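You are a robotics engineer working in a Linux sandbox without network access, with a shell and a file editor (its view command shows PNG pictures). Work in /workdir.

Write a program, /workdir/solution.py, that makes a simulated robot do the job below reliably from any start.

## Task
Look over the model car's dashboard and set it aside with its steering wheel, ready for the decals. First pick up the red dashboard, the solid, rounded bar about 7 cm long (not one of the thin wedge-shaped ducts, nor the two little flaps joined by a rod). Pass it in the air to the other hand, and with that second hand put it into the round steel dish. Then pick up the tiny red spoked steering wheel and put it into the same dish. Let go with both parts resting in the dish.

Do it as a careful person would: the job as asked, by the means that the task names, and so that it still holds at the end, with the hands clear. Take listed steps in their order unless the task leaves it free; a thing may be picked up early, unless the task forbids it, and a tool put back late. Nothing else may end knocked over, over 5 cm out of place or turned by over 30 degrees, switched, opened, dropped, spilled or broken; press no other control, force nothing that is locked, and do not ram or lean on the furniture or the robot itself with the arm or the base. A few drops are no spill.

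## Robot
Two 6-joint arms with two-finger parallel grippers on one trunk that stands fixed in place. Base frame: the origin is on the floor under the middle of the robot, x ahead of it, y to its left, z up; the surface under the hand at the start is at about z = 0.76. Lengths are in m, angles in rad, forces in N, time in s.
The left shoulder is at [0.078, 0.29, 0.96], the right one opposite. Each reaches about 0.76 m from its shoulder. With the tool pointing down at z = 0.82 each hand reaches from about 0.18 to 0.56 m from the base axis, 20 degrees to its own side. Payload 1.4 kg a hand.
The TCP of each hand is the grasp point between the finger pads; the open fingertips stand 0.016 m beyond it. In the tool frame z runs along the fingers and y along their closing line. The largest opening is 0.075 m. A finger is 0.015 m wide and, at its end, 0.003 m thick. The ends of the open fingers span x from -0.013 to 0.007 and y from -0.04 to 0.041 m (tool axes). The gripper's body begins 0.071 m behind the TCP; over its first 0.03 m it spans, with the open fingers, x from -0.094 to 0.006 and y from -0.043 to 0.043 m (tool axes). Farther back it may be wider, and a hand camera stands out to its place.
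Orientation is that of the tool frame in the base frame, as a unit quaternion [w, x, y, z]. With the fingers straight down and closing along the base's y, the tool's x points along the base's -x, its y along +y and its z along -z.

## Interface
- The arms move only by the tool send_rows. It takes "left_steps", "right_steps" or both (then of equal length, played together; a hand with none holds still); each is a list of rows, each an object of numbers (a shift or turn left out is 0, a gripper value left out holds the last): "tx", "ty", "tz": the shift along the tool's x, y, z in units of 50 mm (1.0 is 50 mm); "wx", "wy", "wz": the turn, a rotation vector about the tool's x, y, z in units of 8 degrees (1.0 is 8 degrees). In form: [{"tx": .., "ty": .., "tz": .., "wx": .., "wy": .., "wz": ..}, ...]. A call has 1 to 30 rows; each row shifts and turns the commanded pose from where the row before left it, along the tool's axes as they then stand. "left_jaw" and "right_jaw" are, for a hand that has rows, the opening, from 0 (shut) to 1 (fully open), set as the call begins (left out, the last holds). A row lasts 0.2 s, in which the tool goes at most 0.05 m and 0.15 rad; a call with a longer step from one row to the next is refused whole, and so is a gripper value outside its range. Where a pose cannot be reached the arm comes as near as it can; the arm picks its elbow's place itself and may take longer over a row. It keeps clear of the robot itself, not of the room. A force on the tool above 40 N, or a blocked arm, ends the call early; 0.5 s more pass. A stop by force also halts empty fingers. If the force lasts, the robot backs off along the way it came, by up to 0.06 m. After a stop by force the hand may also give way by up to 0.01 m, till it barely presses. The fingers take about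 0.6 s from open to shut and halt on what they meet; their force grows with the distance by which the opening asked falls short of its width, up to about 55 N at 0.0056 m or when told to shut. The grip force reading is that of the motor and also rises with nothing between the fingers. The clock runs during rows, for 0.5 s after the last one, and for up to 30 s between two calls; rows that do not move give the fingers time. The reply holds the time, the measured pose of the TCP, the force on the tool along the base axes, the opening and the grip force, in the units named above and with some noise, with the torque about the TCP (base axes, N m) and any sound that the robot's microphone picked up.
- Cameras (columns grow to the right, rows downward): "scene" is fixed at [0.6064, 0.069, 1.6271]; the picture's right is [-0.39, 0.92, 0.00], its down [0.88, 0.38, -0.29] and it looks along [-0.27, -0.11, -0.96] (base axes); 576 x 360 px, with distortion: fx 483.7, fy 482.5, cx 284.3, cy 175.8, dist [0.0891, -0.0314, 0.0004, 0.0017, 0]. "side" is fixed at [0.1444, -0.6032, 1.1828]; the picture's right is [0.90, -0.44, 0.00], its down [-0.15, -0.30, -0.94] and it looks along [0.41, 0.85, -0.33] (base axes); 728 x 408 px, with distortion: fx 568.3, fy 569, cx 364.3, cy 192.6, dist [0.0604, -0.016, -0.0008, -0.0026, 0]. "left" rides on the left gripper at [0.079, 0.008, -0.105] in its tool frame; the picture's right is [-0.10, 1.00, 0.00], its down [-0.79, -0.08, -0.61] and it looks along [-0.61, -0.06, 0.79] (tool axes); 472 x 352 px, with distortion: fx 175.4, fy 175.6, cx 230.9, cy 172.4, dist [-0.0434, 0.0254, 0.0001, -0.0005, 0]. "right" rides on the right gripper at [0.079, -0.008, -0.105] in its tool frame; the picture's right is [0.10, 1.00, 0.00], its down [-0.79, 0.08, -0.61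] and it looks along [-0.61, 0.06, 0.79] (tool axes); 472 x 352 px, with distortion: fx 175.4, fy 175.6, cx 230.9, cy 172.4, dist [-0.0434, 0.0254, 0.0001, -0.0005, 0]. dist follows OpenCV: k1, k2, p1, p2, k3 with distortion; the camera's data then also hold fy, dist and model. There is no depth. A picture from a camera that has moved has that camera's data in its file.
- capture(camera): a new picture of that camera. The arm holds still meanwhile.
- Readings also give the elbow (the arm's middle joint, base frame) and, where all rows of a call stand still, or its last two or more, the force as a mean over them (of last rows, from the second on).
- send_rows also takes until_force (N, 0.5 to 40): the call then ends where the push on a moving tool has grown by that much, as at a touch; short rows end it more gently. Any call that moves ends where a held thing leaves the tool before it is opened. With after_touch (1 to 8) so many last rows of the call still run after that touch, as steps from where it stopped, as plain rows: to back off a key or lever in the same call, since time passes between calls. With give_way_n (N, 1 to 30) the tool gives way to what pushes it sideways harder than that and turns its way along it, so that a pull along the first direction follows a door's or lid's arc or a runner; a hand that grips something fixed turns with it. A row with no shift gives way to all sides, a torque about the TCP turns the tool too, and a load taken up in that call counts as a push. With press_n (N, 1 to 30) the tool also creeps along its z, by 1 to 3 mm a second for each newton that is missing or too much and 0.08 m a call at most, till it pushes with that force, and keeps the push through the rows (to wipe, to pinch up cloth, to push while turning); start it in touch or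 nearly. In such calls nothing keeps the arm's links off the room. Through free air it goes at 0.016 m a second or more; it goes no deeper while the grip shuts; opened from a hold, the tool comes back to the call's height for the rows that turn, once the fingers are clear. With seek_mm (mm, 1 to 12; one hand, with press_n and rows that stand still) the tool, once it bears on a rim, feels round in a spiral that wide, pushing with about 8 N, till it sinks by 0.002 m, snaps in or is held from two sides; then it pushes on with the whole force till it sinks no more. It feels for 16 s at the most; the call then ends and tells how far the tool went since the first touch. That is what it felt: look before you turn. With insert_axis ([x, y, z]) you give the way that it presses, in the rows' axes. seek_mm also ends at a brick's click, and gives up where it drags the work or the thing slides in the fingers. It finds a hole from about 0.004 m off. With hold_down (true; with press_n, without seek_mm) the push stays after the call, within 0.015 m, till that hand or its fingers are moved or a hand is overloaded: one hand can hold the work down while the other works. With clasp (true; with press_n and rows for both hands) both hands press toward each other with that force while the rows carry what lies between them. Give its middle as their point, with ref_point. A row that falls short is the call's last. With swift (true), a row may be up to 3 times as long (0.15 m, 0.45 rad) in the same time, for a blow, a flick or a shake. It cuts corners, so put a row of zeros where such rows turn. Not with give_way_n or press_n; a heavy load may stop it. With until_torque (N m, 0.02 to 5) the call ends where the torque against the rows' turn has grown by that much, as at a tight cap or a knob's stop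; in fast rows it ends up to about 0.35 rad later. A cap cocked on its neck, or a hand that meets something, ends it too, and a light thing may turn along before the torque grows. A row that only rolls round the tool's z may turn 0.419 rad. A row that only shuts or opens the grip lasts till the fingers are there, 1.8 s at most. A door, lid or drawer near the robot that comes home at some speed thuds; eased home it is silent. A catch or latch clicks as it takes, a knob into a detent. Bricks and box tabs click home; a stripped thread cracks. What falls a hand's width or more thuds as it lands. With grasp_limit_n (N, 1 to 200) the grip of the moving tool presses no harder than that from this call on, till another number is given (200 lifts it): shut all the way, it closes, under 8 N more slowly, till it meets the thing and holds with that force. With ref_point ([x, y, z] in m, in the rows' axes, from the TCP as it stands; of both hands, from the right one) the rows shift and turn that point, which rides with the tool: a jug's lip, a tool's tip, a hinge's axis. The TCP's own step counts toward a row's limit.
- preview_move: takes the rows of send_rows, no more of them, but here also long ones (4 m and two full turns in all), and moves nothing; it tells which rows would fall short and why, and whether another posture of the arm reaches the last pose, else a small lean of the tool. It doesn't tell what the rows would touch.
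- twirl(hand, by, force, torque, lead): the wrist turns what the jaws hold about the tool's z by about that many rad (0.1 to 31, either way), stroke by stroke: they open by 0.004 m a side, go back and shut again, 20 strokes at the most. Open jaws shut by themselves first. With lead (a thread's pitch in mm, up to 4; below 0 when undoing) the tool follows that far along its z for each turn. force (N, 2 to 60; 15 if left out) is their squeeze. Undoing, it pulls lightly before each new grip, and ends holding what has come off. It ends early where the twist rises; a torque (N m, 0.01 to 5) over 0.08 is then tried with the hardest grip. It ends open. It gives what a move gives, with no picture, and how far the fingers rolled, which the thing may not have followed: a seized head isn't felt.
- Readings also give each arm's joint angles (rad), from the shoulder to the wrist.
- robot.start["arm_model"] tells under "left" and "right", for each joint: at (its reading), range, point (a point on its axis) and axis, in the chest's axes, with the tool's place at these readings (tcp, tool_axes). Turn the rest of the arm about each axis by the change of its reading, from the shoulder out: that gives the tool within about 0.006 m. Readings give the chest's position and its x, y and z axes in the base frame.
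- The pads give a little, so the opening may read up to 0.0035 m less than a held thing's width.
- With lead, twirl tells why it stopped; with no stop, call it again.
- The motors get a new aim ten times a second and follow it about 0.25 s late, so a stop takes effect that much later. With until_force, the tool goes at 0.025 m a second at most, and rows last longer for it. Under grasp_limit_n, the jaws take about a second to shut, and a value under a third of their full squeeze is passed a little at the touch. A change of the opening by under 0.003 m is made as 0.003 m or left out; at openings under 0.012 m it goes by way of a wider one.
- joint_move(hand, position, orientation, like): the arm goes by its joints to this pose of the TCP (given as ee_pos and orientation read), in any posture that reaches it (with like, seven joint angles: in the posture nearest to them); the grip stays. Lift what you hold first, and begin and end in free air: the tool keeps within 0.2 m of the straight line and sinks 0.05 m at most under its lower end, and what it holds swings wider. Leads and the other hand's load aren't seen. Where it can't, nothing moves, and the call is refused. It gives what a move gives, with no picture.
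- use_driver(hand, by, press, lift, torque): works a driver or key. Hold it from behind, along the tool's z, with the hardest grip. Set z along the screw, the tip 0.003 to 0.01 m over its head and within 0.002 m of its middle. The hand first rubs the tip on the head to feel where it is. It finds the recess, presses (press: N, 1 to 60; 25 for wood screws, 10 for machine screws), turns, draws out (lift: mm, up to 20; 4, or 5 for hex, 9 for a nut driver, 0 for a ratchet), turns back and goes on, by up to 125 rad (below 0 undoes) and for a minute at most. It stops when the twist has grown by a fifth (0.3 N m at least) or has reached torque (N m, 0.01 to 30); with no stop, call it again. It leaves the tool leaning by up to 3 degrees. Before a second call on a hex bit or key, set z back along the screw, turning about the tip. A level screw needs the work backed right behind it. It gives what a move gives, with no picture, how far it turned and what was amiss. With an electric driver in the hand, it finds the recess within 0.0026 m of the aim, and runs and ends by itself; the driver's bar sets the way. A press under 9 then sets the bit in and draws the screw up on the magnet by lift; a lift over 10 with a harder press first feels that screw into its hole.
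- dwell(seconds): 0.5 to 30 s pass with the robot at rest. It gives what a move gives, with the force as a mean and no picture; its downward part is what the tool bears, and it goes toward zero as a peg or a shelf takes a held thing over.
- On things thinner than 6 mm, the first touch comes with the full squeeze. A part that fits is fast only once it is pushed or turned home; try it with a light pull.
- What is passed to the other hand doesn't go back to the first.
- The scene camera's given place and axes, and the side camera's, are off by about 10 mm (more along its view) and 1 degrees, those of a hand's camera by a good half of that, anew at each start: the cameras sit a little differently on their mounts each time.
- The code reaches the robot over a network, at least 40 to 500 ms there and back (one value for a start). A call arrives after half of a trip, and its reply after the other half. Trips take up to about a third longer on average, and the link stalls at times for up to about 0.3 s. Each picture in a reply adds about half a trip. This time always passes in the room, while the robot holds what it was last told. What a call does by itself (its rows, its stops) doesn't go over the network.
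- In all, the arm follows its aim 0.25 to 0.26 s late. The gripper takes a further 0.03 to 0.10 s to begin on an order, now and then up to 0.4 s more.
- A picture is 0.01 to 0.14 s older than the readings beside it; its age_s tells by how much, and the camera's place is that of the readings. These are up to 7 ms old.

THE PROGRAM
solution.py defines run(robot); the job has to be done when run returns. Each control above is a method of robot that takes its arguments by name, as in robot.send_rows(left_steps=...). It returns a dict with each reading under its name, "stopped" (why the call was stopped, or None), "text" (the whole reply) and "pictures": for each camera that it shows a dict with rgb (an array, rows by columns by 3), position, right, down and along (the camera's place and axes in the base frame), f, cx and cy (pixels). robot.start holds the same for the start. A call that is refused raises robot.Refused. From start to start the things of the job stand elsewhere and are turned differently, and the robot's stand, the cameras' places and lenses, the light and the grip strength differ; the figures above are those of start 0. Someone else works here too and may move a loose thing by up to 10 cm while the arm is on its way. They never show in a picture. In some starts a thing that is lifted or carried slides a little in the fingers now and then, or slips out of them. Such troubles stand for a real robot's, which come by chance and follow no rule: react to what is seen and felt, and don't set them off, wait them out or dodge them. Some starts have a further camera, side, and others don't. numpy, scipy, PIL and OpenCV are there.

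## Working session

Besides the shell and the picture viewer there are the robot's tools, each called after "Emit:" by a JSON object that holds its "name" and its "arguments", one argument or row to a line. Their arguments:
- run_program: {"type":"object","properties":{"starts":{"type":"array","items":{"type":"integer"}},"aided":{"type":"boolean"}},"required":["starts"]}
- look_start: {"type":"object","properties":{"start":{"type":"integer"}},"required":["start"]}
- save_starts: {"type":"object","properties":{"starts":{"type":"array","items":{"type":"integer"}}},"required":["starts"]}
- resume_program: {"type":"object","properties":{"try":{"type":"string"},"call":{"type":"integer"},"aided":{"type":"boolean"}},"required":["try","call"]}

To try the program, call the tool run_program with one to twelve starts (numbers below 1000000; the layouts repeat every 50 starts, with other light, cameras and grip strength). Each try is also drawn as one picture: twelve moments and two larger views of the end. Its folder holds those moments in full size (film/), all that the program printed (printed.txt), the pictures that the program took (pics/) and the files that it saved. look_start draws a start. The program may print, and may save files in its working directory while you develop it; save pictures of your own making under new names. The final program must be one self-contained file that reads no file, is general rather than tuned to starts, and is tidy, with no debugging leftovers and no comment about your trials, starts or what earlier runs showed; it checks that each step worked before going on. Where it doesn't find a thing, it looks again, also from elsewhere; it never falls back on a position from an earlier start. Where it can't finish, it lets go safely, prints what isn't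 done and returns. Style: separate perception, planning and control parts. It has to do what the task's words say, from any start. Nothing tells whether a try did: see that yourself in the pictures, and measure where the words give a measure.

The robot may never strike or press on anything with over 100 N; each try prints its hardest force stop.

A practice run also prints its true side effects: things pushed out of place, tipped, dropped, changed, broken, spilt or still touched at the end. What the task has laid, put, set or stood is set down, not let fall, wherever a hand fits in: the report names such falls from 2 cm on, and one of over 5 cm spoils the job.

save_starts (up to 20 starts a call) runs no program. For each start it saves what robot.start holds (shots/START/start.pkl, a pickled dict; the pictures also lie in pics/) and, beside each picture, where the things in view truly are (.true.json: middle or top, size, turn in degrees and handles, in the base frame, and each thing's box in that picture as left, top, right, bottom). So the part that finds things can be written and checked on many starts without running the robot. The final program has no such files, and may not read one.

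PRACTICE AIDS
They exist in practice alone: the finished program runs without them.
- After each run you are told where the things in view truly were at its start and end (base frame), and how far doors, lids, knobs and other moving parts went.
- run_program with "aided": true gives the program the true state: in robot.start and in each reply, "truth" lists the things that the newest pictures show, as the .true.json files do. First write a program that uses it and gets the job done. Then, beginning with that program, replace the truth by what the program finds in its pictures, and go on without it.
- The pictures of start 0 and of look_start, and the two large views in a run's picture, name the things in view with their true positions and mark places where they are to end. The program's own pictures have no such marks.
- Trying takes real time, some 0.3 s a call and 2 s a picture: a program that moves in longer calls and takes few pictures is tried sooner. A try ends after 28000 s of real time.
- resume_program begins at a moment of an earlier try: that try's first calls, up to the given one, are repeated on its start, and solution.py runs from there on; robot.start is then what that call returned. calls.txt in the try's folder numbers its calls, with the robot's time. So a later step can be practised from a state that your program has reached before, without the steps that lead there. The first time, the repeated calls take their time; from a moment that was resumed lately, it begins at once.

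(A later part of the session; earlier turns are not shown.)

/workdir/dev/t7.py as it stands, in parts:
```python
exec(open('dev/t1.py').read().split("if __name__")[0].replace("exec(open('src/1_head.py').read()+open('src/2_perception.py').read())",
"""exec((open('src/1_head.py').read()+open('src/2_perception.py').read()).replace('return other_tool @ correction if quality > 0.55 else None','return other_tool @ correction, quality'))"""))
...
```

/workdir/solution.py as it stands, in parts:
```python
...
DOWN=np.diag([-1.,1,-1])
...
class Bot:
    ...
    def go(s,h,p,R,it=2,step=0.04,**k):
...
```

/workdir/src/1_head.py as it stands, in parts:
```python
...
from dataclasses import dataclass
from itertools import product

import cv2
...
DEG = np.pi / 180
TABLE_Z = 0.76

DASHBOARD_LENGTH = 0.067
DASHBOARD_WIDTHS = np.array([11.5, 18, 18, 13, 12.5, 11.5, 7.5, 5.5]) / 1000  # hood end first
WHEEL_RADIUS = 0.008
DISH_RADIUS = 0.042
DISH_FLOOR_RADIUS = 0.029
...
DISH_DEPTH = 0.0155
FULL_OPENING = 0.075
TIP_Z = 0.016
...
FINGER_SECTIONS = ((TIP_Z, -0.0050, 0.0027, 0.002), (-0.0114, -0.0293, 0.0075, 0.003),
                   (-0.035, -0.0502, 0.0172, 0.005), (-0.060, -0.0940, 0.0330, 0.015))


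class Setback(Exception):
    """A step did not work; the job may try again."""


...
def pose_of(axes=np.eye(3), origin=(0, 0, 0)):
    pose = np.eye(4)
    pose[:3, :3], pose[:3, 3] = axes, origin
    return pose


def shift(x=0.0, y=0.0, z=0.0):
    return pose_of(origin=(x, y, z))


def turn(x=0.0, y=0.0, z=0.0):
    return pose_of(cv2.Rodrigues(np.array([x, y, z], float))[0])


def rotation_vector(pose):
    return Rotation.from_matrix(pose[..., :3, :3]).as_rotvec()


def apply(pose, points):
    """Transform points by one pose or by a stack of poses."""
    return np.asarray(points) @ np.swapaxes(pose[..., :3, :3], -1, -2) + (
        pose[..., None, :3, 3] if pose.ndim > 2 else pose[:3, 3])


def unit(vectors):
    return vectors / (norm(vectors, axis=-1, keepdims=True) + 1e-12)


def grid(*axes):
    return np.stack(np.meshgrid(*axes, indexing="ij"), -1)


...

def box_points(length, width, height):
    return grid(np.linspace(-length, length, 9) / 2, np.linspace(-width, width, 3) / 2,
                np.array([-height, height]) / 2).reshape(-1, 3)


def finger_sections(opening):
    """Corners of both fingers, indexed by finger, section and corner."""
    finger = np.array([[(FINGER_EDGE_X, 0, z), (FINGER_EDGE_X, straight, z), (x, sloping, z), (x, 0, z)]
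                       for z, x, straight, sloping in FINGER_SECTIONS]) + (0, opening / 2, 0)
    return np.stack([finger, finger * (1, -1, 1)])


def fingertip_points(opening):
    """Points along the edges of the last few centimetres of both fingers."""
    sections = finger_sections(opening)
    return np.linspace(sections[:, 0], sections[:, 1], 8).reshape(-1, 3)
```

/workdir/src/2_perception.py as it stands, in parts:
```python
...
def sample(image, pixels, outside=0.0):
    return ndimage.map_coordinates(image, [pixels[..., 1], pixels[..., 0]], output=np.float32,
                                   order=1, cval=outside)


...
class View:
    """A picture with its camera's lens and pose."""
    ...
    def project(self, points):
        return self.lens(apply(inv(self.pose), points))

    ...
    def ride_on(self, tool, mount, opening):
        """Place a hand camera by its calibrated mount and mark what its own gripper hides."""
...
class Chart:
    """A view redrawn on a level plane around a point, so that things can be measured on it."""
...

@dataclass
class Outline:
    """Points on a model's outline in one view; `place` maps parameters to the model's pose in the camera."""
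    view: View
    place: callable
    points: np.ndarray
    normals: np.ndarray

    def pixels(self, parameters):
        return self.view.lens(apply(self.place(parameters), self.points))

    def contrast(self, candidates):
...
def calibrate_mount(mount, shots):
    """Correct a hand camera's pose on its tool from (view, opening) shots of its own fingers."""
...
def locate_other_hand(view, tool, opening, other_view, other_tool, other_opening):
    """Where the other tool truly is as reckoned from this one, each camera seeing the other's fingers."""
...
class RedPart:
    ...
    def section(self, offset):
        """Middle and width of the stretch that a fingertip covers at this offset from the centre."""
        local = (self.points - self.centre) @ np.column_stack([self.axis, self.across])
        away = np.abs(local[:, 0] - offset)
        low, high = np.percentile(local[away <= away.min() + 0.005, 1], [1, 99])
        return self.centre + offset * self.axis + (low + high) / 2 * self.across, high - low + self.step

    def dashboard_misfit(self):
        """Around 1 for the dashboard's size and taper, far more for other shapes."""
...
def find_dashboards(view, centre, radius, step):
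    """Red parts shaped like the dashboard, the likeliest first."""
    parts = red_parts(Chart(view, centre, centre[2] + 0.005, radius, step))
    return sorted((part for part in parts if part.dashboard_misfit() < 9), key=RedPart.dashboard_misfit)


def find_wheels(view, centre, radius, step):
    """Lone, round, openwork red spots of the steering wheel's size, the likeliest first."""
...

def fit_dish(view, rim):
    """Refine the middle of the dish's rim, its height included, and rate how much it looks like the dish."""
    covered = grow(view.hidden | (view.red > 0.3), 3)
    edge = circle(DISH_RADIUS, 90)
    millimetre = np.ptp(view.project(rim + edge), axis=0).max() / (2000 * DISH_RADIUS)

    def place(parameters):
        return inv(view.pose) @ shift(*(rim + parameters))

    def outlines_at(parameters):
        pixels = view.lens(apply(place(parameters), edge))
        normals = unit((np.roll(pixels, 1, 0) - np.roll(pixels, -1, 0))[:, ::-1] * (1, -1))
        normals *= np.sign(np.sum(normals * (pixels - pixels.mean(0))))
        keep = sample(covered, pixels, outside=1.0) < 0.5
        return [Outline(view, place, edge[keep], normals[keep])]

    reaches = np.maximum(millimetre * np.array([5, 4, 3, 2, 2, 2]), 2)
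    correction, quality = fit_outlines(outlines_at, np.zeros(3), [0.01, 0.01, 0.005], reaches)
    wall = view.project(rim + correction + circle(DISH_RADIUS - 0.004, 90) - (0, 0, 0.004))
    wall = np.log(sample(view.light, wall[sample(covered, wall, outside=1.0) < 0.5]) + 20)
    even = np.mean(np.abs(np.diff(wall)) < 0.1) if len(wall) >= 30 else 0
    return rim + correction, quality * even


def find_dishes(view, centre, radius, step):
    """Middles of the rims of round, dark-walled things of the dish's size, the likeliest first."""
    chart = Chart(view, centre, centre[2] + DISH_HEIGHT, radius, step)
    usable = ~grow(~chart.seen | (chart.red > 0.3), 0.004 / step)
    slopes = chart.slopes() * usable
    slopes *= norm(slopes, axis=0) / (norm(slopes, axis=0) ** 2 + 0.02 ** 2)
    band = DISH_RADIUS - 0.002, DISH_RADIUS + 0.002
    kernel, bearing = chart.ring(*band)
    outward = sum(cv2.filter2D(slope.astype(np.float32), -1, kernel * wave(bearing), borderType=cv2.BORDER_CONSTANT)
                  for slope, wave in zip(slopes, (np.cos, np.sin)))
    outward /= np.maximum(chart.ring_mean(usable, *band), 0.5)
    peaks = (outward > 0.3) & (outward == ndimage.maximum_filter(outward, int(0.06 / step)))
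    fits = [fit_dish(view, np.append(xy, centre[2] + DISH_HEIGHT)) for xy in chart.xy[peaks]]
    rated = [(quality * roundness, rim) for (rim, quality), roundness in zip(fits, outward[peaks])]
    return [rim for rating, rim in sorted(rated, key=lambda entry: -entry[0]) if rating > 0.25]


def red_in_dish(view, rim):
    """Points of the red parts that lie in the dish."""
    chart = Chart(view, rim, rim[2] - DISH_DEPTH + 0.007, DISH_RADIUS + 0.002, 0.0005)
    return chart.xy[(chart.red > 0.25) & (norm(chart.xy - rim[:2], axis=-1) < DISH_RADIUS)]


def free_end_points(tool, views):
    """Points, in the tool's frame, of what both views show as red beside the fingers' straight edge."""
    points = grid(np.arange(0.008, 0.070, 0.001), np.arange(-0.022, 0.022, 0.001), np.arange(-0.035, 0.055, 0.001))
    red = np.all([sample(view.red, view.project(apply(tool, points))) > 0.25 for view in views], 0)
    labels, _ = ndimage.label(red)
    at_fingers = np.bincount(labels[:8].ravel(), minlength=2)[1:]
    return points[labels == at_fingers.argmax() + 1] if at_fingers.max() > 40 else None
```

```bash
cd /workdir && cat > src/3_planning.py <<'EOF'

# --------------------------------------------------------------------------------------------
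# Planning
# --------------------------------------------------------------------------------------------

class Arm:
    """An arm's kinematics, for many poses at once."""

    def __init__(self, readings, side):
        model = {name: np.array(value) for name, value in readings["arm_model"][side].items()}
        chest = pose_of(np.transpose(readings["chest axes"]), readings["chest position"])
        moving = np.ptp(model["range"], axis=1) > 0
        self.home, self.limits = model["at"][moving], model["range"][moving]
        self.points = apply(chest, model["point"][moving])
        self.axes = unit(model["axis"][moving] @ chest[:3, :3].T)
        self.tool = chest @ pose_of(Rotation.from_matrix(model["tool_axes"].T).as_matrix(), model["tcp"])
        upper_arm, forearm = unit(np.diff(self.points[1:4], axis=0))
        self.limits[2, 0] = self.home[2] - np.arccos(upper_arm @ forearm) + 20 * DEG

    def forward(self, angles):
        """Tool poses for rows of joint angles, and their Jacobians."""
        chain, axes, points = np.eye(4)[None], [], []
        for axis, point, angle in zip(self.axes, self.points, (angles - self.home).T):
            chain = chain @ shift(*point) @ poses_of(Rotation.from_rotvec(np.outer(angle, axis))) @ shift(*-point)
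            axes.append(chain[:, :3, :3] @ axis)
            points.append(chain[:, :3, :3] @ point + chain[:, :3, 3])
        poses = chain @ self.tool
        jacobians = np.concatenate([np.cross(axes, poses[:, :3, 3] - points), axes], 2)
        return poses, jacobians.transpose(1, 2, 0)

    def solve(self, poses):
        """Joint angles for tool poses, and the least angle left to a joint's limit (below 0: out of reach)."""
        angles = np.tile(self.home, (len(poses), 1))
        weights = np.repeat([1, 0.1], 3)
        for _ in range(22):
            reached, jacobians = self.forward(angles)
            error = weights * np.hstack([(poses - reached)[:, :3, 3], rotation_vector(poses @ inv(reached))])
            jacobians = weights[:, None] * jacobians
            transposed = jacobians.transpose(0, 2, 1)
            change = np.linalg.solve(transposed @ jacobians + 2e-5 * np.eye(6), transposed @ error[..., None])[..., 0]
            angles = np.clip(angles + np.clip(change, -0.3, 0.3), *self.limits.T)
        margin = np.minimum(angles - self.limits[:, 0], self.limits[:, 1] - angles).min(1)
        return angles, np.where(norm(error, axis=1) < 5e-4, margin, -1)

    def strain(self, poses):
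        """A cost that grows as a joint nears its limit."""
        margin = self.solve(poses)[1]
        return np.where(margin > 2 * DEG, (np.maximum(22 * DEG - margin, 0) / (6 * DEG)) ** 2, np.inf)

    def path(self, start, goal):
        """Poses along the straight line to the goal, turning the way round that the joints can go."""
        ends, margins = self.solve(np.array([start, goal]))
        if margins[1] < 0:
            raise Setback("a pose is out of reach")
        count = int(max(norm((goal - start)[:3, 3]) / 0.025, norm(ends[1] - ends[0]) / 0.1)) + 1
        path = self.forward(np.linspace(*ends, count + 1)[1:])[0]
        path[:, :3, 3] = np.linspace(start[:3, 3], goal[:3, 3], count + 1)[1:]
        return path


@dataclass
class Load:
    """A held part as a box in the tool's frame. Its x runs along the part, its z toward the underside."""
    pose: np.ndarray
    size: tuple

    def points(self):
        return apply(self.pose, box_points(*self.size))


@dataclass
class Grasp:
    """A tool pose with the open fingertips on the table, either side of a part."""
    pose: np.ndarray
    opening: float
    load: Load
    cost: float


def cheapest(costs, further_costs, batch=250):
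    """Index and total of the cheapest option; `further_costs` is only asked about those that may still win."""
    best, lowest = None, np.inf
    for indices in np.array_split(np.argsort(costs), len(costs) // batch + 1):
        if costs[indices[0]] >= lowest:
            break
        totals = costs[indices] + further_costs(indices)
        if totals.min() < lowest:
            best, lowest = indices[totals.argmin()], totals.min()
    return best, lowest


def leanings(headings, rolls, pitches):
    """Tool orientations with the fingers down: x along a heading, rolled about x, then pitched about y."""
    angles = grid(headings, rolls, pitches).reshape(-1, 3)
    return poses_of(Rotation.from_euler("ZXY", angles + (0, np.pi, 0))), angles.T


def turning_cost(poses, present):
    """A small cost that keeps a plan from flipping between equally good orientations."""
    return np.minimum(norm(rotation_vector(poses @ inv(present)), axis=1) / (15 * DEG), 1.0)


def reach_cost(arm, poses):
    return np.maximum(arm.strain(poses), arm.strain(shift(z=HOVER) @ poses))


def best_grasp(arm, present, poses, pitches, costs, spot, offset, size, clutter):
    """Stand each orientation on the table around a spot, and take the cheapest that is clear and in reach."""
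    opening = size[1] + 2 * FINGER_GAP
    pinches = np.column_stack([-0.0005 - 0.005 * pitches, 0 * pitches, 0 * pitches + PINCH_Z])
    poses[:, :3, 3] = spot - np.einsum("nij,nj->ni", poses[:, :3, :3], pinches)
    poses[:, 2, 3] += spot[2] - apply(poses, fingertip_points(opening))[..., 2].min(1)
    costs = np.where(apply(poses, BODY_POINTS)[..., 2].min(1) > spot[2] + 0.028, costs, np.inf)
    tree = cKDTree(clutter)

    def further_costs(indices):
        points = apply(poses[indices], fingertip_points(opening))
        gaps = np.where(points[..., 2] < spot[2] + 0.024, tree.query(points[..., :2])[0], np.inf).min(1)
        return (np.maximum(0.007 - gaps, 0) / 0.003) ** 2 + reach_cost(arm, poses[indices])

    best, cost = cheapest(costs + turning_cost(poses, present), further_costs)
    if best is None:
        return None
    return Grasp(poses[best], opening, Load(shift(*pinches[best]) @ turn(y=-pitches[best]) @ shift(x=offset), size), cost)


def plan_dashboard_grasp(arm, present, part, table, clutter, holds=GIVING_HOLDS):
    """Grasp the dashboard across its width at one of the given holds. None if it is out of reach."""
    grasps = []
    for end, offset, dislike in holds:
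        middle, width = part.section(offset)
        heading = np.arctan2(*(end * part.axis)[::-1])
        poses, (headings, rolls, pitches) = leanings(heading + np.arange(-24, 25, 8) * DEG, np.arange(-32, 33, 4) * DEG,
                                                     np.arange(-35, 16, 5) * DEG)
        costs = dislike + ((headings - heading) / (10 * DEG)) ** 2 + (rolls / (7 * DEG)) ** 2 + (pitches / (20 * DEG)) ** 2
        grasps.append(best_grasp(arm, present, poses, pitches, costs, np.append(middle, table), -end * offset,
                                 (DASHBOARD_LENGTH, width, DASHBOARD_THICKNESS), clutter))
    return min(filter(None, grasps), key=lambda grasp: grasp.cost, default=None)


def plan_wheel_grasp(arm, present, part, table, clutter):
    """Grasp the steering wheel across its rim with both fingertips equally low. None if it is out of reach."""
    poses, (_, rolls, pitches) = leanings(np.arange(0, 360, 10) * DEG, np.arange(-6, 7, 3) * DEG,
                                          np.arange(-35, 16, 5) * DEG)
    costs = (rolls / (2 * DEG)) ** 2 + (pitches / (20 * DEG)) ** 2
    return best_grasp(arm, present, poses, pitches, costs, np.append(part.centre, table), 0.0,
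                      (2 * WHEEL_RADIUS, 2 * WHEEL_RADIUS, 0.003), clutter)


def taking_pose(load, side):
    """The second tool's pose in the first one's frame: facing it along the bar, a quarter turn round."""
    axis, centre = load.pose[:3, 0], load.pose[:3, 3]
    along = ((0, 0, PINCH_Z) - centre) @ axis + HANDOVER_SPACING + 0.012 * max(axis[2], 0)
    along = min(along, load.size[0] / 2 - 0.007)
    depth = TIP_Z - 0.002 - load.size[1] / 2
    return load.pose @ shift(x=along) @ turn(x=-side * np.pi / 2) @ turn(z=np.pi) @ shift(z=-depth)


def plan_handover(giver, taker, load):
    """The first tool's pose for the handover, and the side from which the second comes.

    The bar is held level over the table, and each tool leans toward its own shoulder.
    """
    places = grid([0.41, 0.44], [-0.04, 0.0, 0.04], [TABLE_Z + HANDOVER_HEIGHT]).reshape(-1, 3)
    bars, (_, rolls, _) = leanings(np.arange(0, 360, 10) * DEG, np.array([-55, -45, -35, 35, 45, 55]) * DEG, [0])
    toward_giver = bars[:, 1, 2] * np.sign(taker.points[0, 1]) > 0.3
    bars, rolls = bars[toward_giver], np.tile(rolls[toward_giver], len(places))
    giving = np.concatenate([shift(*place) @ bars for place in places]) @ inv(load.pose)
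    taking = np.where(rolls[:, None, None] > 0, giving @ taking_pose(load, 1), giving @ taking_pose(load, -1))
    margins = np.min([giver.solve(giving)[1] + 8 * DEG, taker.solve(taking)[1],
                      taker.solve(taking @ shift(z=-STANDOFFS[0]))[1]], 0)
    best = np.argmax(margins - 0.3 * np.abs(np.abs(rolls) - 45 * DEG))
    if margins[best] < 0:
        raise Setback("no pose for the handover is in reach")
    return giving[best], np.sign(rolls[best])


def dish_surface(dish, contents, points):
    """Height of the table, the dish or what lies in it, under each point."""
    floor = dish.rim[2] - DISH_DEPTH
    heights = np.interp(norm(points[..., :2] - dish.centre, axis=-1),
                        [DISH_FLOOR_RADIUS, DISH_RADIUS, DISH_RADIUS + 0.005, DISH_RADIUS + 0.008],
                        [floor, dish.rim[2], dish.rim[2], floor])
    covered = cKDTree(contents).query(points[..., :2], distance_upper_bound=0.002)[0] < 1
    return np.where(covered, dish.rim[2], heights)


def free_spots(dish, contents):
    """The middle of an empty dish, else the roomiest spot on either side of what lies in it."""
    if len(contents) == 0:
        return [dish.centre]
    offsets = np.arange(-DISH_FLOOR_RADIUS, DISH_FLOOR_RADIUS, 0.001)
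    spots = dish.centre + grid(offsets, offsets).reshape(-1, 2)
    room = np.minimum(cKDTree(contents).query(spots)[0], DISH_FLOOR_RADIUS + 0.003 - norm(spots - dish.centre, axis=1))
    first = spots[room.argmax()]
    return [first, spots[np.where(norm(spots - first, axis=1) > 0.032, room, -1).argmax()]]


def plan_release(arm, present, load, opening, dish, contents):
    """The tool pose that brings a held part lowest in the dish, right way up and with room to open."""
    turned, (_, rolls, pitches) = leanings(np.arange(0, 360, 10) * DEG, np.arange(-50, 51, 5) * DEG,
                                           np.arange(-40, 16, 5) * DEG)
    outline = np.vstack([load.points(), fingertip_points(opening)[::3]])
    underside = (turned @ load.pose)[:, 2, 2]
    poses, costs = [], []
    for spot in free_spots(dish, contents):
        options = turned.copy()
        options[:, :3, 3] = np.append(spot, dish.rim[2] - DISH_DEPTH) - (turned @ load.pose)[:, :3, 3]
        points = apply(options, outline)
        height = (dish_surface(dish, contents, points) - points[..., 2]).max(1)
        options[:, 2, 3] += height
        cost = (height / 0.005) ** 2 + (rolls / (40 * DEG)) ** 2 + (pitches / (40 * DEG)) ** 2 + 3 * underside
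        poses.append(options)
        costs.append(np.where(apply(options, BODY_POINTS)[..., 2].min(1) > dish.rim[2] + 0.012, cost, np.inf))
    poses = np.concatenate(poses)
    best, cost = cheapest(np.concatenate(costs) + turning_cost(poses, present), lambda i: reach_cost(arm, poses[i]))
    return (None if best is None else poses[best]), cost

EOF
cat > src/4_control.py <<'EOF'

# --------------------------------------------------------------------------------------------
# Control
# --------------------------------------------------------------------------------------------

class Hand:
    """Moves one arm and its gripper, and looks through its camera."""

    def __init__(self, robot, side):
        self.robot, self.side = robot, side
        self.outward = 1 if side == "left" else -1
        self.arm = Arm(robot.start, side)
        self.read(robot.start)
        self.aim = self.pose
        self.load = None
        self.first_shot = View(robot.capture(camera=side)["pictures"][side]), self.opening
        self.mount = self.stated_mount = inv(self.pose) @ self.first_shot[0].pose

    def read(self, reply):
        w, x, y, z = reply[f"{self.side}_orientation"]
        self.pose = pose_of(Rotation.from_quat([x, y, z, w]).as_matrix(), reply[f"{self.side}_ee_pos"])
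        self.opening = reply[f"{self.side}_width"]

    def look(self):
        view = View(self.robot.capture(camera=self.side)["pictures"][self.side])
        self.pose = view.pose @ inv(self.stated_mount)
        return view.ride_on(self.pose, self.mount, self.opening)

    def calibrate(self):
        """Find how the camera truly sits, from the fingers at two openings."""
        self.set_opening(0.025)
        second_shot = View(self.robot.capture(camera=self.side)["pictures"][self.side]), self.opening
        mount, quality = calibrate_mount(self.stated_mount, [self.first_shot, second_shot])
        if quality > 0.5:
            self.mount = mount

    def send(self, rows, **options):
        reply = self.robot.send_rows(**{f"{self.side}_steps": rows}, **options)
        self.read(reply)
        if reply["stopped"]:
            self.aim = self.pose
            raise Setback(reply["stopped"])

    def follow(self, path):
        """Run through poses; the soft arm's present lag behind its aim is carried along."""
        lag_shift, lag_turn = (self.aim - self.pose)[:3, 3], self.aim[:3, :3] @ self.pose[:3, :3].T
        rows = []
        for pose in path:
            step = inv(self.aim) @ pose_of(lag_turn @ pose[:3, :3], pose[:3, 3] + lag_shift)
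            pieces = int(norm(rotation_vector(step)) / 0.14) + 1
            move, twist = step[:3, 3] / pieces, rotation_vector(step) / pieces
            for _ in range(pieces):
                rows.append(dict(zip(("tx", "ty", "tz", "wx", "wy", "wz"), np.append(move / 0.05, twist / (8 * DEG)).tolist())))
                self.aim = self.aim @ shift(*move) @ turn(*twist)
        for first in range(0, len(rows), 29):
            self.send(rows[first:first + 29] + [{}])

    def move(self, target, tolerance=0.003):
        """Go straight to a pose and take up what friction and sag leave."""
        self.follow(self.arm.path(self.pose, target))
        for _ in range(3):
            if norm((target - self.pose)[:3, 3]) < tolerance:
                break
            self.follow(self.arm.path(self.pose, target))

    def rise(self, height):
        """Go straight up, if need be, till the fingertips are so high over the table."""
        short = TABLE_Z + height - apply(self.pose, fingertip_points(self.opening))[:, 2].min()
        if short > 0.004:
            self.move(shift(z=short) @ self.pose, 0.005)

    def travel(self, target, tolerance=0.003):
        """Go to a pose over what lies on the table."""
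        if not close_to(self.pose, target, 0.015, 20 * DEG):
            self.rise(CARRY_HEIGHT)
        self.move(target, tolerance)

    def creep(self, target, direction, beyond=0.0):
        """Go to a pose, or up to `beyond` it, in small steps along a direction. True if it touches on the way."""
        travelled = pushed = 0.0
        while pushed < (0.005 if travelled > 0.003 else 0.018):
            ahead = (target - self.pose)[:3, 3] @ direction
            if ahead + beyond < 0.0008:
                return False
            step, before = np.clip(ahead + beyond, 0.0015, 0.003), self.pose
            self.follow([shift(*(step * direction)) @ (before if pushed else shift(*(-ahead * direction)) @ target)])
            progress = (self.pose - before)[:3, 3] @ direction
            travelled += progress
            pushed = pushed + step - progress if progress < 0.35 * step else 0.0
        self.follow([shift(*((0.002 - pushed) * direction)) @ self.pose])
        return True

    def set_opening(self, opening, **options):
        self.send([{}], **{f"{self.side}_jaw": float(min(opening / FULL_OPENING, 1))}, **options)

    def grip(self, load):
        """Shut the fingers on a part; the steering wheel's thin rim gets less force than the bar."""
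        self.set_opening(0.0, grasp_limit_n=DASHBOARD_GRIP if load.size[0] == DASHBOARD_LENGTH else WHEEL_GRIP)
        self.load = load
        if not self.holds():
            raise Setback("the fingers shut on nothing")

    def holds(self):
        if self.load:
            self.send([{}] * 2)
            if self.opening < 0.0015:
                self.load = None
        return self.load is not None

    def release(self, gap, retreat):
        """Open by `gap` and draw back along the fingers."""
        self.load = None
        self.set_opening(self.opening + gap)
        self.move(self.pose @ shift(z=-retreat), 0.015)

    def park(self):
        self.travel(shift(0.25, 0.42 * self.outward, 0.95) @ turn(y=np.pi), 0.03)


class Job:
    """The steps of the task. Each can be begun again from wherever a setback has left things."""

    def __init__(self, robot):
        self.robot = robot
        self.hands = [Hand(robot, "left"), Hand(robot, "right")]
        self.first = self.second = self.dish = None
        self.passed = False

    def prepare(self):
        for hand in self.hands:
            hand.calibrate()

    def overviews(self):
        """Views of the whole bench: from the fixed camera, then from the hands, then from the side."""
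        for hand in self.hands:
            if not hand.load:
                hand.park()
        yield View(self.robot.capture(camera="scene")["pictures"]["scene"])
        for hand in self.hands:
            if not hand.load:
                hand.set_opening(FULL_OPENING)
                for x, y, heading in LOOKOUTS:
                    hand.travel(shift(x, y * hand.outward, TABLE_Z + 0.13) @ turn(z=heading * hand.outward)
                                @ turn(y=np.pi - 10 * DEG), 0.01)
                    yield hand.look()
                hand.park()
        if "side" in self.robot.start["pictures"]:
            yield View(self.robot.capture(camera="side")["pictures"]["side"])

    def search(self, finder, name):
        for view in self.overviews():
            for thing in finder(view, BENCH_MIDDLE, BENCH_RADIUS, 0.001):
                if min(norm(thing.centre - hand.arm.points[0, :2]) for hand in self.hands) < 0.72:
                    return thing
        raise Setback(f"the {name} was not found")

    def pick_up(self, hand, part, finder, planner):
        """Close in on a part, looking again at each height, and lift it."""
        table, clutter, level = TABLE_Z, np.zeros((0, 2)), 0
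        heights = (HOVER, 0.02, 0.0)
        grasp = planner(hand.arm, hand.pose, part, table, clutter)
        for _ in range(14):
            if grasp is None:
                raise Setback("the part is out of reach")
            if level < 2:
                hand.rise(0.015)
                hand.travel(shift(z=heights[level]) @ grasp.pose)
                hand.set_opening(grasp.opening if level else FULL_OPENING)
            elif hand.creep(grasp.pose, DOWN, beyond=0.02):
                table = apply(hand.pose, fingertip_points(hand.opening))[:, 2].min()
            else:
                raise Setback("the fingers did not reach the table")
            view, around = hand.look(), np.append(part.centre, table)
            found = finder(view, around, 0.16, 0.0005)
            if not found:
                if level == 0:
                    raise Setback("the part is no longer where it was seen")
                level = 0
                continue
            part = min(found, key=lambda other: norm(other.centre - part.centre))
            if level == 0:
                clutter = clutter_around(view, part, table)
            grasp = planner(hand.arm, hand.pose, part, table, clutter)
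            if grasp is None or not close_to(hand.pose, grasp.pose, 0.015, 20 * DEG):
                level = 0
            elif level < 2:
                level += close_to(hand.pose, grasp.pose, 0.005, 10 * DEG) or level == 0
            elif np.all(np.abs((inv(hand.pose) @ grasp.pose)[:2, 3]) < (0.003, 0.005)):
                hand.grip(grasp.load)
                hand.rise(CARRY_HEIGHT + table - TABLE_Z)
                if not hand.holds():
                    raise Setback("the part slipped out")
                return
            else:
                level = 1
        raise Setback("the fingers could not be set around the part")

    def sight_handover(self, side):
        """Measure the held bar with both cameras; give the second hand's goal and its hold on the bar."""
        giver, taker = self.first, self.second
        giver_view, taker_view = giver.look(), taker.look()
        seen = locate_other_hand(giver_view, giver.pose, giver.opening, taker_view, taker.pose, taker.opening)
        if seen is None:
            raise Setback("the hands do not see each other")
        taker_view.ride_on(seen, taker.mount, taker.opening)
        bar = measure_held_bar(giver.pose, (giver_view, taker_view))
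        if bar is None:
            raise Setback("the dashboard's free end is not in view")
        giver.load = Load(bar[0], (DASHBOARD_LENGTH, bar[1], DASHBOARD_THICKNESS))
        hold = taking_pose(giver.load, side)
        return taker.pose @ inv(seen) @ giver.pose @ hold, Load(inv(hold) @ giver.load.pose, giver.load.size)

    def hand_over(self):
        giver, taker = self.first, self.second
        pose, side = plan_handover(giver.arm, taker.arm, giver.load)
        giver.travel(pose, 0.005)
        taker.set_opening(0.032)
        goal = giver.pose @ taking_pose(giver.load, side)
        for standoff in STANDOFFS:
            taker.move(goal @ shift(z=-standoff))
            goal, load = self.sight_handover(side)
        for _ in range(3):
            taker.creep(goal, goal[:3, 2])
            goal, load = self.sight_handover(side)
            if np.all(np.abs((inv(taker.pose) @ goal)[:3, 3]) < (0.004, 0.003, 0.003)):
                break
            taker.move(goal, 0.0015)
        taker.grip(load)
        giver.release(0.016, 0.05)
        if not taker.holds():
            raise Setback("the dashboard fell during the handover")
        self.passed = True

    def sight_dish(self, hand):
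        """Look at the dish from close by; give what lies in it, or None if it is no longer there."""
        view = hand.look()
        for dish in find_dishes(view, np.append(self.dish.centre, TABLE_Z), 0.1, 0.001, sureness=0.2):
            if norm(dish.centre - self.dish.centre) < 0.05:
                self.dish = dish
                return view
        return None

    def lay_in_dish(self, hand, contents):
        """Lower the held part into the dish beside its contents, given from its middle, and let go."""
        def plan():
            pose = plan_release(hand.arm, hand.pose, hand.load, hand.opening + RELEASE_GAP, self.dish,
                                self.dish.centre + contents)[0]
            if pose is None:
                raise Setback("the dish is out of reach")
            return pose

        target, lowered = plan(), False
        for _ in range(8):
            if lowered:
                hand.creep(target, DOWN, beyond=0.002)
            else:
                hand.rise(0.03)
                hand.travel(shift(z=CARRY_HEIGHT - 0.005) @ target)
            if not hand.holds():
                raise Setback("the part slipped out")
            if self.sight_dish(hand) is None:
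                self.dish = None
                raise Setback("the dish is no longer where it was seen")
            target = plan()
            aligned = close_to(hand.pose, target, 0.006, 15 * DEG)
            if aligned and lowered and (hand.pose - target)[2, 3] < 0.01:
                hand.release(RELEASE_GAP, 0.045)
                return
            lowered = aligned and not lowered
        raise Setback("the part could not be lowered into the dish")

    def inspect_dish(self, hand):
        """What lies in the dish, as points from its middle."""
        hand.set_opening(FULL_OPENING)
        view = self.sight_dish(hand)
        return red_in_dish(view, self.dish.rim) - self.dish.centre

    def choose_hands(self, part):
        """Let the hand pick first with which both the grasp and the other hand's reach to the dish are easiest."""
        def cost(hands):
            grasp = plan_dashboard_grasp(hands[0].arm, hands[0].pose, part, TABLE_Z, np.zeros((0, 2)))
            if grasp is None:
                return np.inf
            load = Load(inv(taking_pose(grasp.load, hands[0].outward)) @ grasp.load.pose, grasp.load.size)
            return grasp.cost + plan_release(hands[1].arm, hands[1].pose, load, 0.015, self.dish, np.zeros((0, 2)))[1]

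        self.first, self.second = min((self.hands, self.hands[::-1]), key=cost)

    def stow_dashboard(self):
        self.dish = self.dish or self.search(find_dishes, "dish")
        if not self.passed:
            if not (self.first and self.first.holds()):
                part = self.search(find_dashboards, "dashboard")
                if not self.first:
                    self.choose_hands(part)
                self.pick_up(self.first, part, find_dashboards, plan_dashboard_grasp)
            self.hand_over()
        self.first.park()
        if not self.second.holds():
            self.pick_up(self.second, self.search(find_dashboards, "dashboard"), find_dashboards,
                         partial(plan_dashboard_grasp, holds=CARRYING_HOLDS))
        self.lay_in_dish(self.second, np.zeros((0, 2)))
        self.contents = self.inspect_dish(self.second)

    def stow_wheel(self):
        hand = self.second
        self.dish = self.dish or self.search(find_dishes, "dish")
        if not hand.holds():
            self.pick_up(hand, self.search(find_wheels, "steering wheel"), find_wheels, plan_wheel_grasp)
        self.lay_in_dish(hand, self.contents)
        self.inspect_dish(hand)


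def run(robot):
    job = Job(robot)
    job.prepare()
    for step in (job.stow_dashboard, job.stow_wheel):
        for _ in range(3):
            try:
                step()
                break
            except (Setback, robot.Refused) as setback:
                print("setback:", setback)
        else:
            print("not done")
            break
    for hand in job.hands:
        hand.park()
EOF
python - <<'EOF'
p='src/1_head.py'; s=open(p).read()
s=s.replace("from itertools import product\n","from functools import partial\n")
s=s.replace("TABLE_Z = 0.76\n","""DOWN = np.array([0.0, 0.0, -1.0])
TABLE_Z = 0.76
BENCH_MIDDLE = np.array([0.5, 0.0, TABLE_Z])
BENCH_RADIUS = 0.48
""")
s=s.replace("DASHBOARD_WIDTHS =","DASHBOARD_THICKNESS = 0.008\nDASHBOARD_WIDTHS =")
s=s.replace('''

class Setback''','''
# The outermost corners of the fingers' roots and of the hand camera.
BODY_POINTS = np.array([(x, side * y, z) for side in (-1, 1) for x, y, z in (
    (-0.110, 0.045, -0.055), (0.006, 0.045, -0.055), (0.075, 0.030, -0.090), (0.108, 0.030, -0.110))])
PINCH_Z = 0.013

HOVER = 0.06
CARRY_HEIGHT = 0.04
HANDOVER_HEIGHT = 0.075
HANDOVER_SPACING = 0.023
STANDOFFS = (0.06, 0.03)
FINGER_GAP = 0.011
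RELEASE_GAP = 0.009
DASHBOARD_GRIP = 20
WHEEL_GRIP = 8
# Holds on the dashboard: the end left free (1 is the thin one), the offset from its middle
# toward the thin end, and a cost.
GIVING_HOLDS = ((1, -0.0185, 0.0), (-1, 0.0055, 0.0))
CARRYING_HOLDS = ((1, 0.0, 0.0), (-1, 0.0, 0.0))
# Places and headings from which the left hand looks over the bench; mirrored for the right.
LOOKOUTS = ((0.40, 0.15, -20 * DEG), (0.46, 0.02, -35 * DEG), (0.30, 0.05, -45 * DEG), (0.42, 0.32, 5 * DEG))


class Setback''',1).replace("0.0330, 0.015))\n\n#","0.0330, 0.015))\n#")
s=s.replace('''def shift(''','''def poses_of(rotations):
    poses = np.tile(np.eye(4), (len(rotations), 1, 1))
    poses[:, :3, :3] = rotations.as_matrix()
    return poses


def shift(''',1)
s=s.replace('''def apply(''','''def close_to(pose, other, distance, angle):
    """Whether two poses agree, heights aside."""
    return norm((pose - other)[:2, 3]) < distance and norm(rotation_vector(inv(pose) @ other)) < angle


def apply(''',1)
open(p,'w').write(s)
p='src/2_perception.py'; s=open(p).read()
s=s.replace('''def fit_dish(''','''@dataclass
class Dish:
    """The steel dish, by the middle of its rim."""
    rim: np.ndarray

    @property
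    def centre(self):
        return self.rim[:2]


def fit_dish(''')
s=s.replace('''def find_dishes(view, centre, radius, step):
    """Middles of the rims of round,''','''def find_dishes(view, centre, radius, step, sureness=0.48):
    """Round,''').replace("return [rim for rating, rim in sorted(rated, key=lambda entry: -entry[0]) if rating > 0.25]","return [Dish(rim) for rating, rim in sorted(rated, key=lambda entry: -entry[0]) if rating > sureness]")
s=s[:s.index("def free_end_points")]+'''def clutter_around(view, part, table):
    """Outline points of the other things near a part."""
    points = Chart(view, part.centre, table + 0.003, 0.08, 0.001).clutter()
    return points[cKDTree(part.points).query(points)[0] > 0.005]


def measure_held_bar(tool, views):
    """The held dashboard's pose in the tool's frame and its width where the second hand is to take it.

    Its free end is the space beside the fingers that both views show as red. None if there is none.
    """
    step = 0.001
    space = grid(np.arange(0.008, 0.070, step), np.arange(-0.022, 0.022, step), np.arange(-0.035, 0.055, step))
    labels, _ = ndimage.label(np.all([sample(view.red, view.project(apply(tool, space))) > 0.25 for view in views], 0))
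    at_fingers = np.bincount(labels[:10].ravel(), minlength=2)[1:]
    if at_fingers.max() < 40:
        return None
    points = space[labels == at_fingers.argmax() + 1]
    spine = np.array([points[points[:, 0] == x].mean(0) for x in np.unique(points[:, 0])])
    axis = np.linalg.eigh(np.cov(np.vstack([spine, [(0, 0, PINCH_Z)] * 4]).T))[1][:, 2]
    axis *= np.sign(axis[0])
    under = unit(np.cross(axis, (0, 1, 0)))
    frame = pose_of(np.column_stack([axis, np.cross(under, axis), under]), (0, 0, PINCH_Z))
    local = apply(inv(frame), points)
    away = np.abs(local[:, 0] - HANDOVER_SPACING)
    low, high = np.percentile(local[away <= away.min() + 0.005], [1, 99], axis=0)
    centre = np.append(local[:, 0].max() - DASHBOARD_LENGTH / 2, (low + high)[1:] / 2)
    return frame @ shift(*centre), high[1] - low[1] + step

'''
open(p,'w').write(s)
EOF
cat > dev/tail.py <<'EOF'


import pickle as _pk, traceback as _tb, sys as _sys
np.set_printoptions(suppress=True,linewidth=220,precision=4)
def _say(*a): print(*a,file=open('trace.txt','a'))
def _fmt(x):
    if isinstance(x,np.ndarray) and x.shape==(4,4):
        e=Rotation.from_matrix(x[:3,:3]).as_euler('ZYX',degrees=True); return f'[{(x[:3,3]*1000).round(1)} ypr{e.round(0)}]'
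    if isinstance(x,np.ndarray): return f'arr{x.shape}' if x.size>6 else str(x)
    if isinstance(x,RedPart): return f'Part({(x.centre*1000).round(1)} {np.degrees(np.arctan2(*x.axis[::-1])):.0f} L{x.length*1000:.0f} mis{x.dashboard_misfit():.1f} {x.whole})'
    if isinstance(x,(list,tuple)): return '('+', '.join(map(_fmt,x))+')'
    if isinstance(x,(Grasp,Load,Dish)): return type(x).__name__+_fmt(list(vars(x).values()))
    if isinstance(x,float): return f'{x:.4f}'
    return str(x)[:40]
def _wrap(f):
    def g(*a,**k):
        r=f(*a,**k); _say('   ',f.__name__,_fmt(r)); return r
    g.__name__=f.__name__
    return g
for _n in 'find_dashboards find_wheels find_dishes calibrate_mount locate_other_hand measure_held_bar plan_dashboard_grasp plan_wheel_grasp plan_handover plan_release clutter_around red_in_dish dish_contents slide_in_fingers'.split():
    if _n in globals(): globals()[_n]=_wrap(globals()[_n])
class _Log:
    def __init__(s,r): s.r=r; s.L=[('start',{},r.start)]; s.start=r.start; s.Refused=r.Refused
    def __getattr__(s,n):
        f=getattr(s.r,n)
        def g(**k):
            o=f(**k); s.L.append((n,k,o)); st='>'.join(x.name for x in _tb.extract_stack()[-7:-1] if x.name not in('send','follow','_run','run','<module>','main'))
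            if n=='send_rows':
                h='left' if 'left_steps' in k else 'right'; w,x,y,z=o[h+'_orientation']
                _say(len(s.L)-1,o['time'],st[-45:],h[0],len(k[h+'_steps']),_fmt(pose_of(Rotation.from_quat([x,y,z,w]).as_matrix(),o[h+'_ee_pos'])),'F',o[h+'_contact_force'],'w',round(o[h+'_width']*1000,1),'g',o[h+'_grip_force'],o['stopped'] or '',o.get('sound',''))
            else: _say(len(s.L)-1,n,k,[(t['name'][-9:],t['centre'],t.get('yaw'),t.get('tilt')) for t in o.get('truth',[]) if t['name'] in('red dashboard','red steering wheel','steel parts dish')])
            return o
        return g
_run=run
def run(robot):
    r=_Log(robot)
    try: _run(r)
    finally: _pk.dump(r.L,open('log.pkl','wb'))
EOF
cat > dev/build.sh <<'EOF'
cd /workdir; cat src/[1-4]_*.py > solution.py; [ "$1" = final ] || cat dev/tail.py >> solution.py; python -c "exec(open('solution.py').read())"
EOF
sh dev/build.sh
cat > dev/t8.py <<'EOF'
import sys,json,pickle,time
exec(open('solution.py').read()); _say=lambda *a:None
for s in range(20):
    d=pickle.load(open(f'shots/{s}/start.pkl','rb')); A={h:Arm(d,h) for h in('left','right')}
    v=View(d['pictures']['scene']); E=np.zeros((0,2)); P=shift(.25,.42,.95)@turn(y=np.pi)
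    D=find_dashboards(v,BENCH_MIDDLE,0.3,0.001); W=find_wheels(v,BENCH_MIDDLE,0.45,0.001)[0]; Di=find_dishes(v,BENCH_MIDDLE,0.3,0.001)[0]; Di.rim[2]=0.777
    if not D: continue
    ang=lambda p:(np.degrees(Rotation.from_matrix((p@turn(y=np.pi))[:3,:3]).as_euler('ZXY'))*[1,-1,1]).round()
    t0=time.time(); g=plan_dashboard_grasp(A['left'],P,D[0],.76,E); t1=time.time()
    p,side=plan_handover(A['left'],A['right'],g.load); t2=time.time()
    h=taking_pose(g.load,side); ld=Load(inv(h)@g.load.pose,g.load.size)
    r,c=plan_release(A['right'],p@h,ld,0.016,Di,E); t3=time.time()
    w=plan_wheel_grasp(A['right'],P,W,.76,E)
    bar=apply(r@ld.pose,grid(np.arange(-.033,.033,.001),[0],np.arange(-.009,.009,.001)).reshape(-1,3))[:,:2];t4=time.time()
    r2,c2=plan_release(A['right'],w.pose,w.load,0.024,Di,bar); t5=time.time()
    print(s,'g',ang(g.pose),round(g.cost,1),'ho',p[:2,3].round(2),ang(p),np.degrees([A['left'].solve(p[None])[1][0],A['right'].solve((p@h)[None])[1][0]]).round(),'rel',ang(r),round(c,1),round((r@ld.pose)[2,3]*1000-761.5),'w',ang(w.pose),round(w.cost,1),'rel',ang(r2),round(c2,1),round((r2@w.load.pose)[2,3]*1000-761.5),np.diff([t0,t1,t2,t3,t4,t5]).round(1))
EOF
python dev/t8.py
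```

```text
0 g [-17.  -0. -10.] 1.5 ho [0.43 0.04] [-40.  45. -10.] [19. 28.] rel [130.  40.  -0.] 9.6 15 w [140.  -0.  10.] 1.5 rel [ 30.  -0. -30.] 0.8 6 [0.4 0.1 0.2 0.1 0.4]
1 g [-54.  -0. -20.] 2.0 ho [0.42 0.  ] [-50.  45. -20.] [29. 36.] rel [130.  40.  -0.] 7.1 14 w [ 60.  -0. -20.] 2.0 rel [ 30.  -5. -30.] -0.6 4 [0.4 0.1 0.2 0.1 0.4]
2 g [-55.  -0. -30.] 3.3 ho [0.42 0.  ] [-60.  45. -30.] [34. 45.] rel [120.  40.  -0.] 6.5 13 w [ 10.  -0. -15.] 2.0 rel [ 30.  -5. -30.] -0.6 4 [0.4 0.1 0.2 0.1 0.4]
3 g [33. -0. -0.] 1.0 ho [ 0.39 -0.04] [-160.  -45.   -0.] [ 9. 34.] rel [-40. -40.  -0.] 12.2 17 w [-0. -0. -0.] 0.3 rel [ 40.  -0. -25.] 0.3 5 [0.1 0.1 0.2 0.1 0.5]
4 g [39. -0. -0.] 1.0 ho [ 0.39 -0.04] [-160.  -45.   -0.] [ 9. 33.] rel [-50. -40.  -0.] 8.9 15 w [-0. -0. -0.] 0.0 rel [ 50.  -0. -10.] -1.2 4 [0.1 0.1 0.2 0.1 0.4]
5 g [-15.  -0. -10.] 1.2 ho [0.42 0.04] [-40.  45. -10.] [21. 29.] rel [120.  35.   0.] 7.5 14 w [-0. -0. -0.] 0.0 rel [ 30.  -0. -10.] -1.2 4 [0.4 0.1 0.2 0.1 0.4]
6 g [-87.  -0.  -0.] 1.0 ho [0.42 0.05] [-30.  45.  -0.] [14. 20.] rel [110.  30.  -0.] 6.1 12 w [-0. -0. -0.] 0.0 rel [ 20.  -5. -15.] -0.9 4 [0.1 0.1 0.2 0.1 0.3]
7 g [55. -0. -0.] 1.0 ho [ 0.39 -0.04] [-160.  -45.   -0.] [ 9. 33.] rel [-60. -40.  -0.] 8.0 14 w [140.  -0.  10.] 1.3 rel [ 30.  -0. -20.] -0.2 5 [0.1 0.1 0.2 0.1 0.4]
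8 g [45. -0. -0.] 1.0 ho [0.42 0.05] [-30.  45.  -0.] [14. 20.] rel [120.  35.   0.] 7.3 13 w [ -0.  -0. -10.] 1.0 rel [ 30.  -5. -25.] -0.8 4 [0.1 0.1 0.2 0.1 0.4]
9 g [  4.  -0. -10.] 1.0 ho [0.43 0.04] [-40.  45. -10.] [19. 28.] rel [100.  40.  -0.] 9.5 15 w [-0. -0. -0.] 0.0 rel [ 10.  -5. -20.] -0.6 5 [0.3 0.1 0.2 0.1 0.3]
10 g [-100.   -0.    0.] 1.0 ho [ 0.39 -0.04] [-160.  -45.   -0.] [ 9. 33.] rel [-70. -40.   0.] 9.6 15 w [140.  -0.  15.] 1.9 rel [ 10.  -0. -30.] 1.2 7 [0.1 0.1 0.2 0.1 0.5]
12 g [76. 16.  5.] 7.0 ho [ 0.39 -0.04] [-160.  -45.    5.] [11. 33.] rel [-50. -40.  -0.] 8.7 15 w [ -0.  -0. -10.] 0.9 rel [ 30.  -5. -35.] 0.3 5 [0.3 0.1 0.2 0.1 0.5]
13 g [ 3. -0. -5.] 0.5 ho [0.42 0.04] [-40.  35.  -5.] [16. 29.] rel [120.  35.   0.] 7.6 14 w [-0. -0. -5.] 0.4 rel [ 30.  -0. -35.] 0.6 6 [0.4 0.1 0.2 0.1 0.4]
14 g [-132.   -0.    0.] 1.0 ho [ 0.39 -0.04] [-160.  -45.   -0.] [ 9. 33.] rel [-40. -40.  -0.] 10.5 16 w [-0. -0. -0.] 0.0 rel [ 50.  -0. -10.] -1.2 4 [0.1 0.1 0.2 0.1 0.4]
15 g [ 29.   4. -20.] 2.3 ho [0.42 0.  ] [-50.  45. -20.] [29. 36.] rel [120.  35.   0.] 7.3 14 w [120.  -0.  10.] 1.5 rel [ 30.  -0. -30.] 0.8 6 [0.1 0.1 0.2 0.1 0.4]
16 g [-68.  -0.  -0.] 1.0 ho [ 0.39 -0.04] [-160.  -45.   -0.] [ 9. 33.] rel [-30. -40.  -0.] 10.7 16 w [-0. -0. -0.] 0.0 rel [ 60.  -0. -10.] -1.2 4 [0.2 0.1 0.2 0.1 0.4]
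17 g [-0. -0. -5.] 0.4 ho [0.43 0.03] [-40.  35.  -5.] [13. 28.] rel [90. 40.  0.] 9.6 15 w [-0. -0. -0.] 0.0 rel [ 10.  -0. -30.] 0.3 6 [0.4 0.1 0.2 0.1 0.3]
18 g [ 7. -0. -0.] 0.4 ho [ 0.39 -0.04] [-160.  -45.   -0.] [ 9. 33.] rel [-60. -40.  -0.] 9.7 15 w [-0. -0. -0.] 0.0 rel [ 30.  -0. -15.] -0.9 5 [0.2 0.1 0.2 0.1 0.4]
19 g [85.  4.  5.] 1.4 ho [ 0.4  -0.03] [-160.  -45.    5.] [10. 29.] rel [-70. -40.   0.] 6.8 13 w [ 20.  -0. -20.] 2.0 rel [ 10.  -5. -40.] 0.1 5 [0.1 0.1 0.2 0.1 0.4]
```

```bash
cd /workdir && python - <<'EOF'
p='src/1_head.py'; s=open(p).read()
old=s[s.index("def box_points("):s.index("def finger_sections")]
s=s.replace(old,'')
open(p,'w').write(s)
p='src/3_planning.py'; s=open(p).read()
s=s.replace('''    def points(self):
        return apply(self.pose, box_points(*self.size))''','''    def points(self):
        """Points along the box's edges, drawn in toward its ends as the parts are."""
        points = grid(np.linspace(-1, 1, 9), [-1, 1], [-1, 1]).reshape(-1, 3)
        points[:, 1:] *= 1 - 0.6 * points[:, :1] ** 4
        return apply(self.pose, points * self.size / 2)''').replace("np.arange(-40, 16, 5)","np.arange(-35, 16, 5)")
open(p,'w').write(s)
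EOF
sh dev/build.sh
```

```text
(no output)
```

Emit:
{"name": "run_program", "arguments": {
  "starts": [0],
  "aided": true
}}

```text
start 0: the program ran to its end; ended at 143 s after 110 calls; force stops 0; side effects: dashboard is still touched; picture: runs/005_start0/film.png
truly, at the start (base frame, m): red dashboard middle [0.486, 0.079, 0.765], turned 161.0 degrees; steel parts dish middle [0.586, -0.059, 0.768], turned 66.0 degrees; red steering wheel middle [0.491, -0.034, 0.762], turned -2.0 degrees; tweezers leaf middle [0.551, -0.25, 0.763], turned to -0.0 degrees (shut 0.0, open 4.0); steel tweezers middle [0.556, -0.25, 0.764], turned -90.0 degrees; red cabin tub middle [0.606, 0.102, 0.771], turned -70.0 degrees
truly, at the end (base frame, m): red dashboard middle [0.23, 0.419, 0.937], turned -176.0 degrees; steel parts dish middle [0.586, -0.059, 0.768], turned 66.0 degrees; red steering wheel middle [0.491, -0.034, 0.762], turned -2.0 degrees; tweezers leaf middle [0.551, -0.25, 0.763], turned to -0.0 degrees (shut 0.0, open 4.0); steel tweezers middle [0.556, -0.25, 0.764], turned -90.0 degrees; open kit box middle [0.485, -0.715, 0.784], turned 180.0 degrees; red body shell middle [0.445, -0.761, 0.782], turned -92.0 degrees; clear window piece middle [0.538, -0.689, 0.767], turned -170.0 degrees
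truly, parts that move: tweezers leaf turns from 0 (shut) to 4 (open) degrees: -0 at the start, -0 to -0 on the way, -0 at the end
setback: stopped in row 3 (left hand): the held thing left the tool; the commanded pose is now the measured one
setback: the dashboard's free end is not in view
setback: the dashboard's free end is not in view
not done
```

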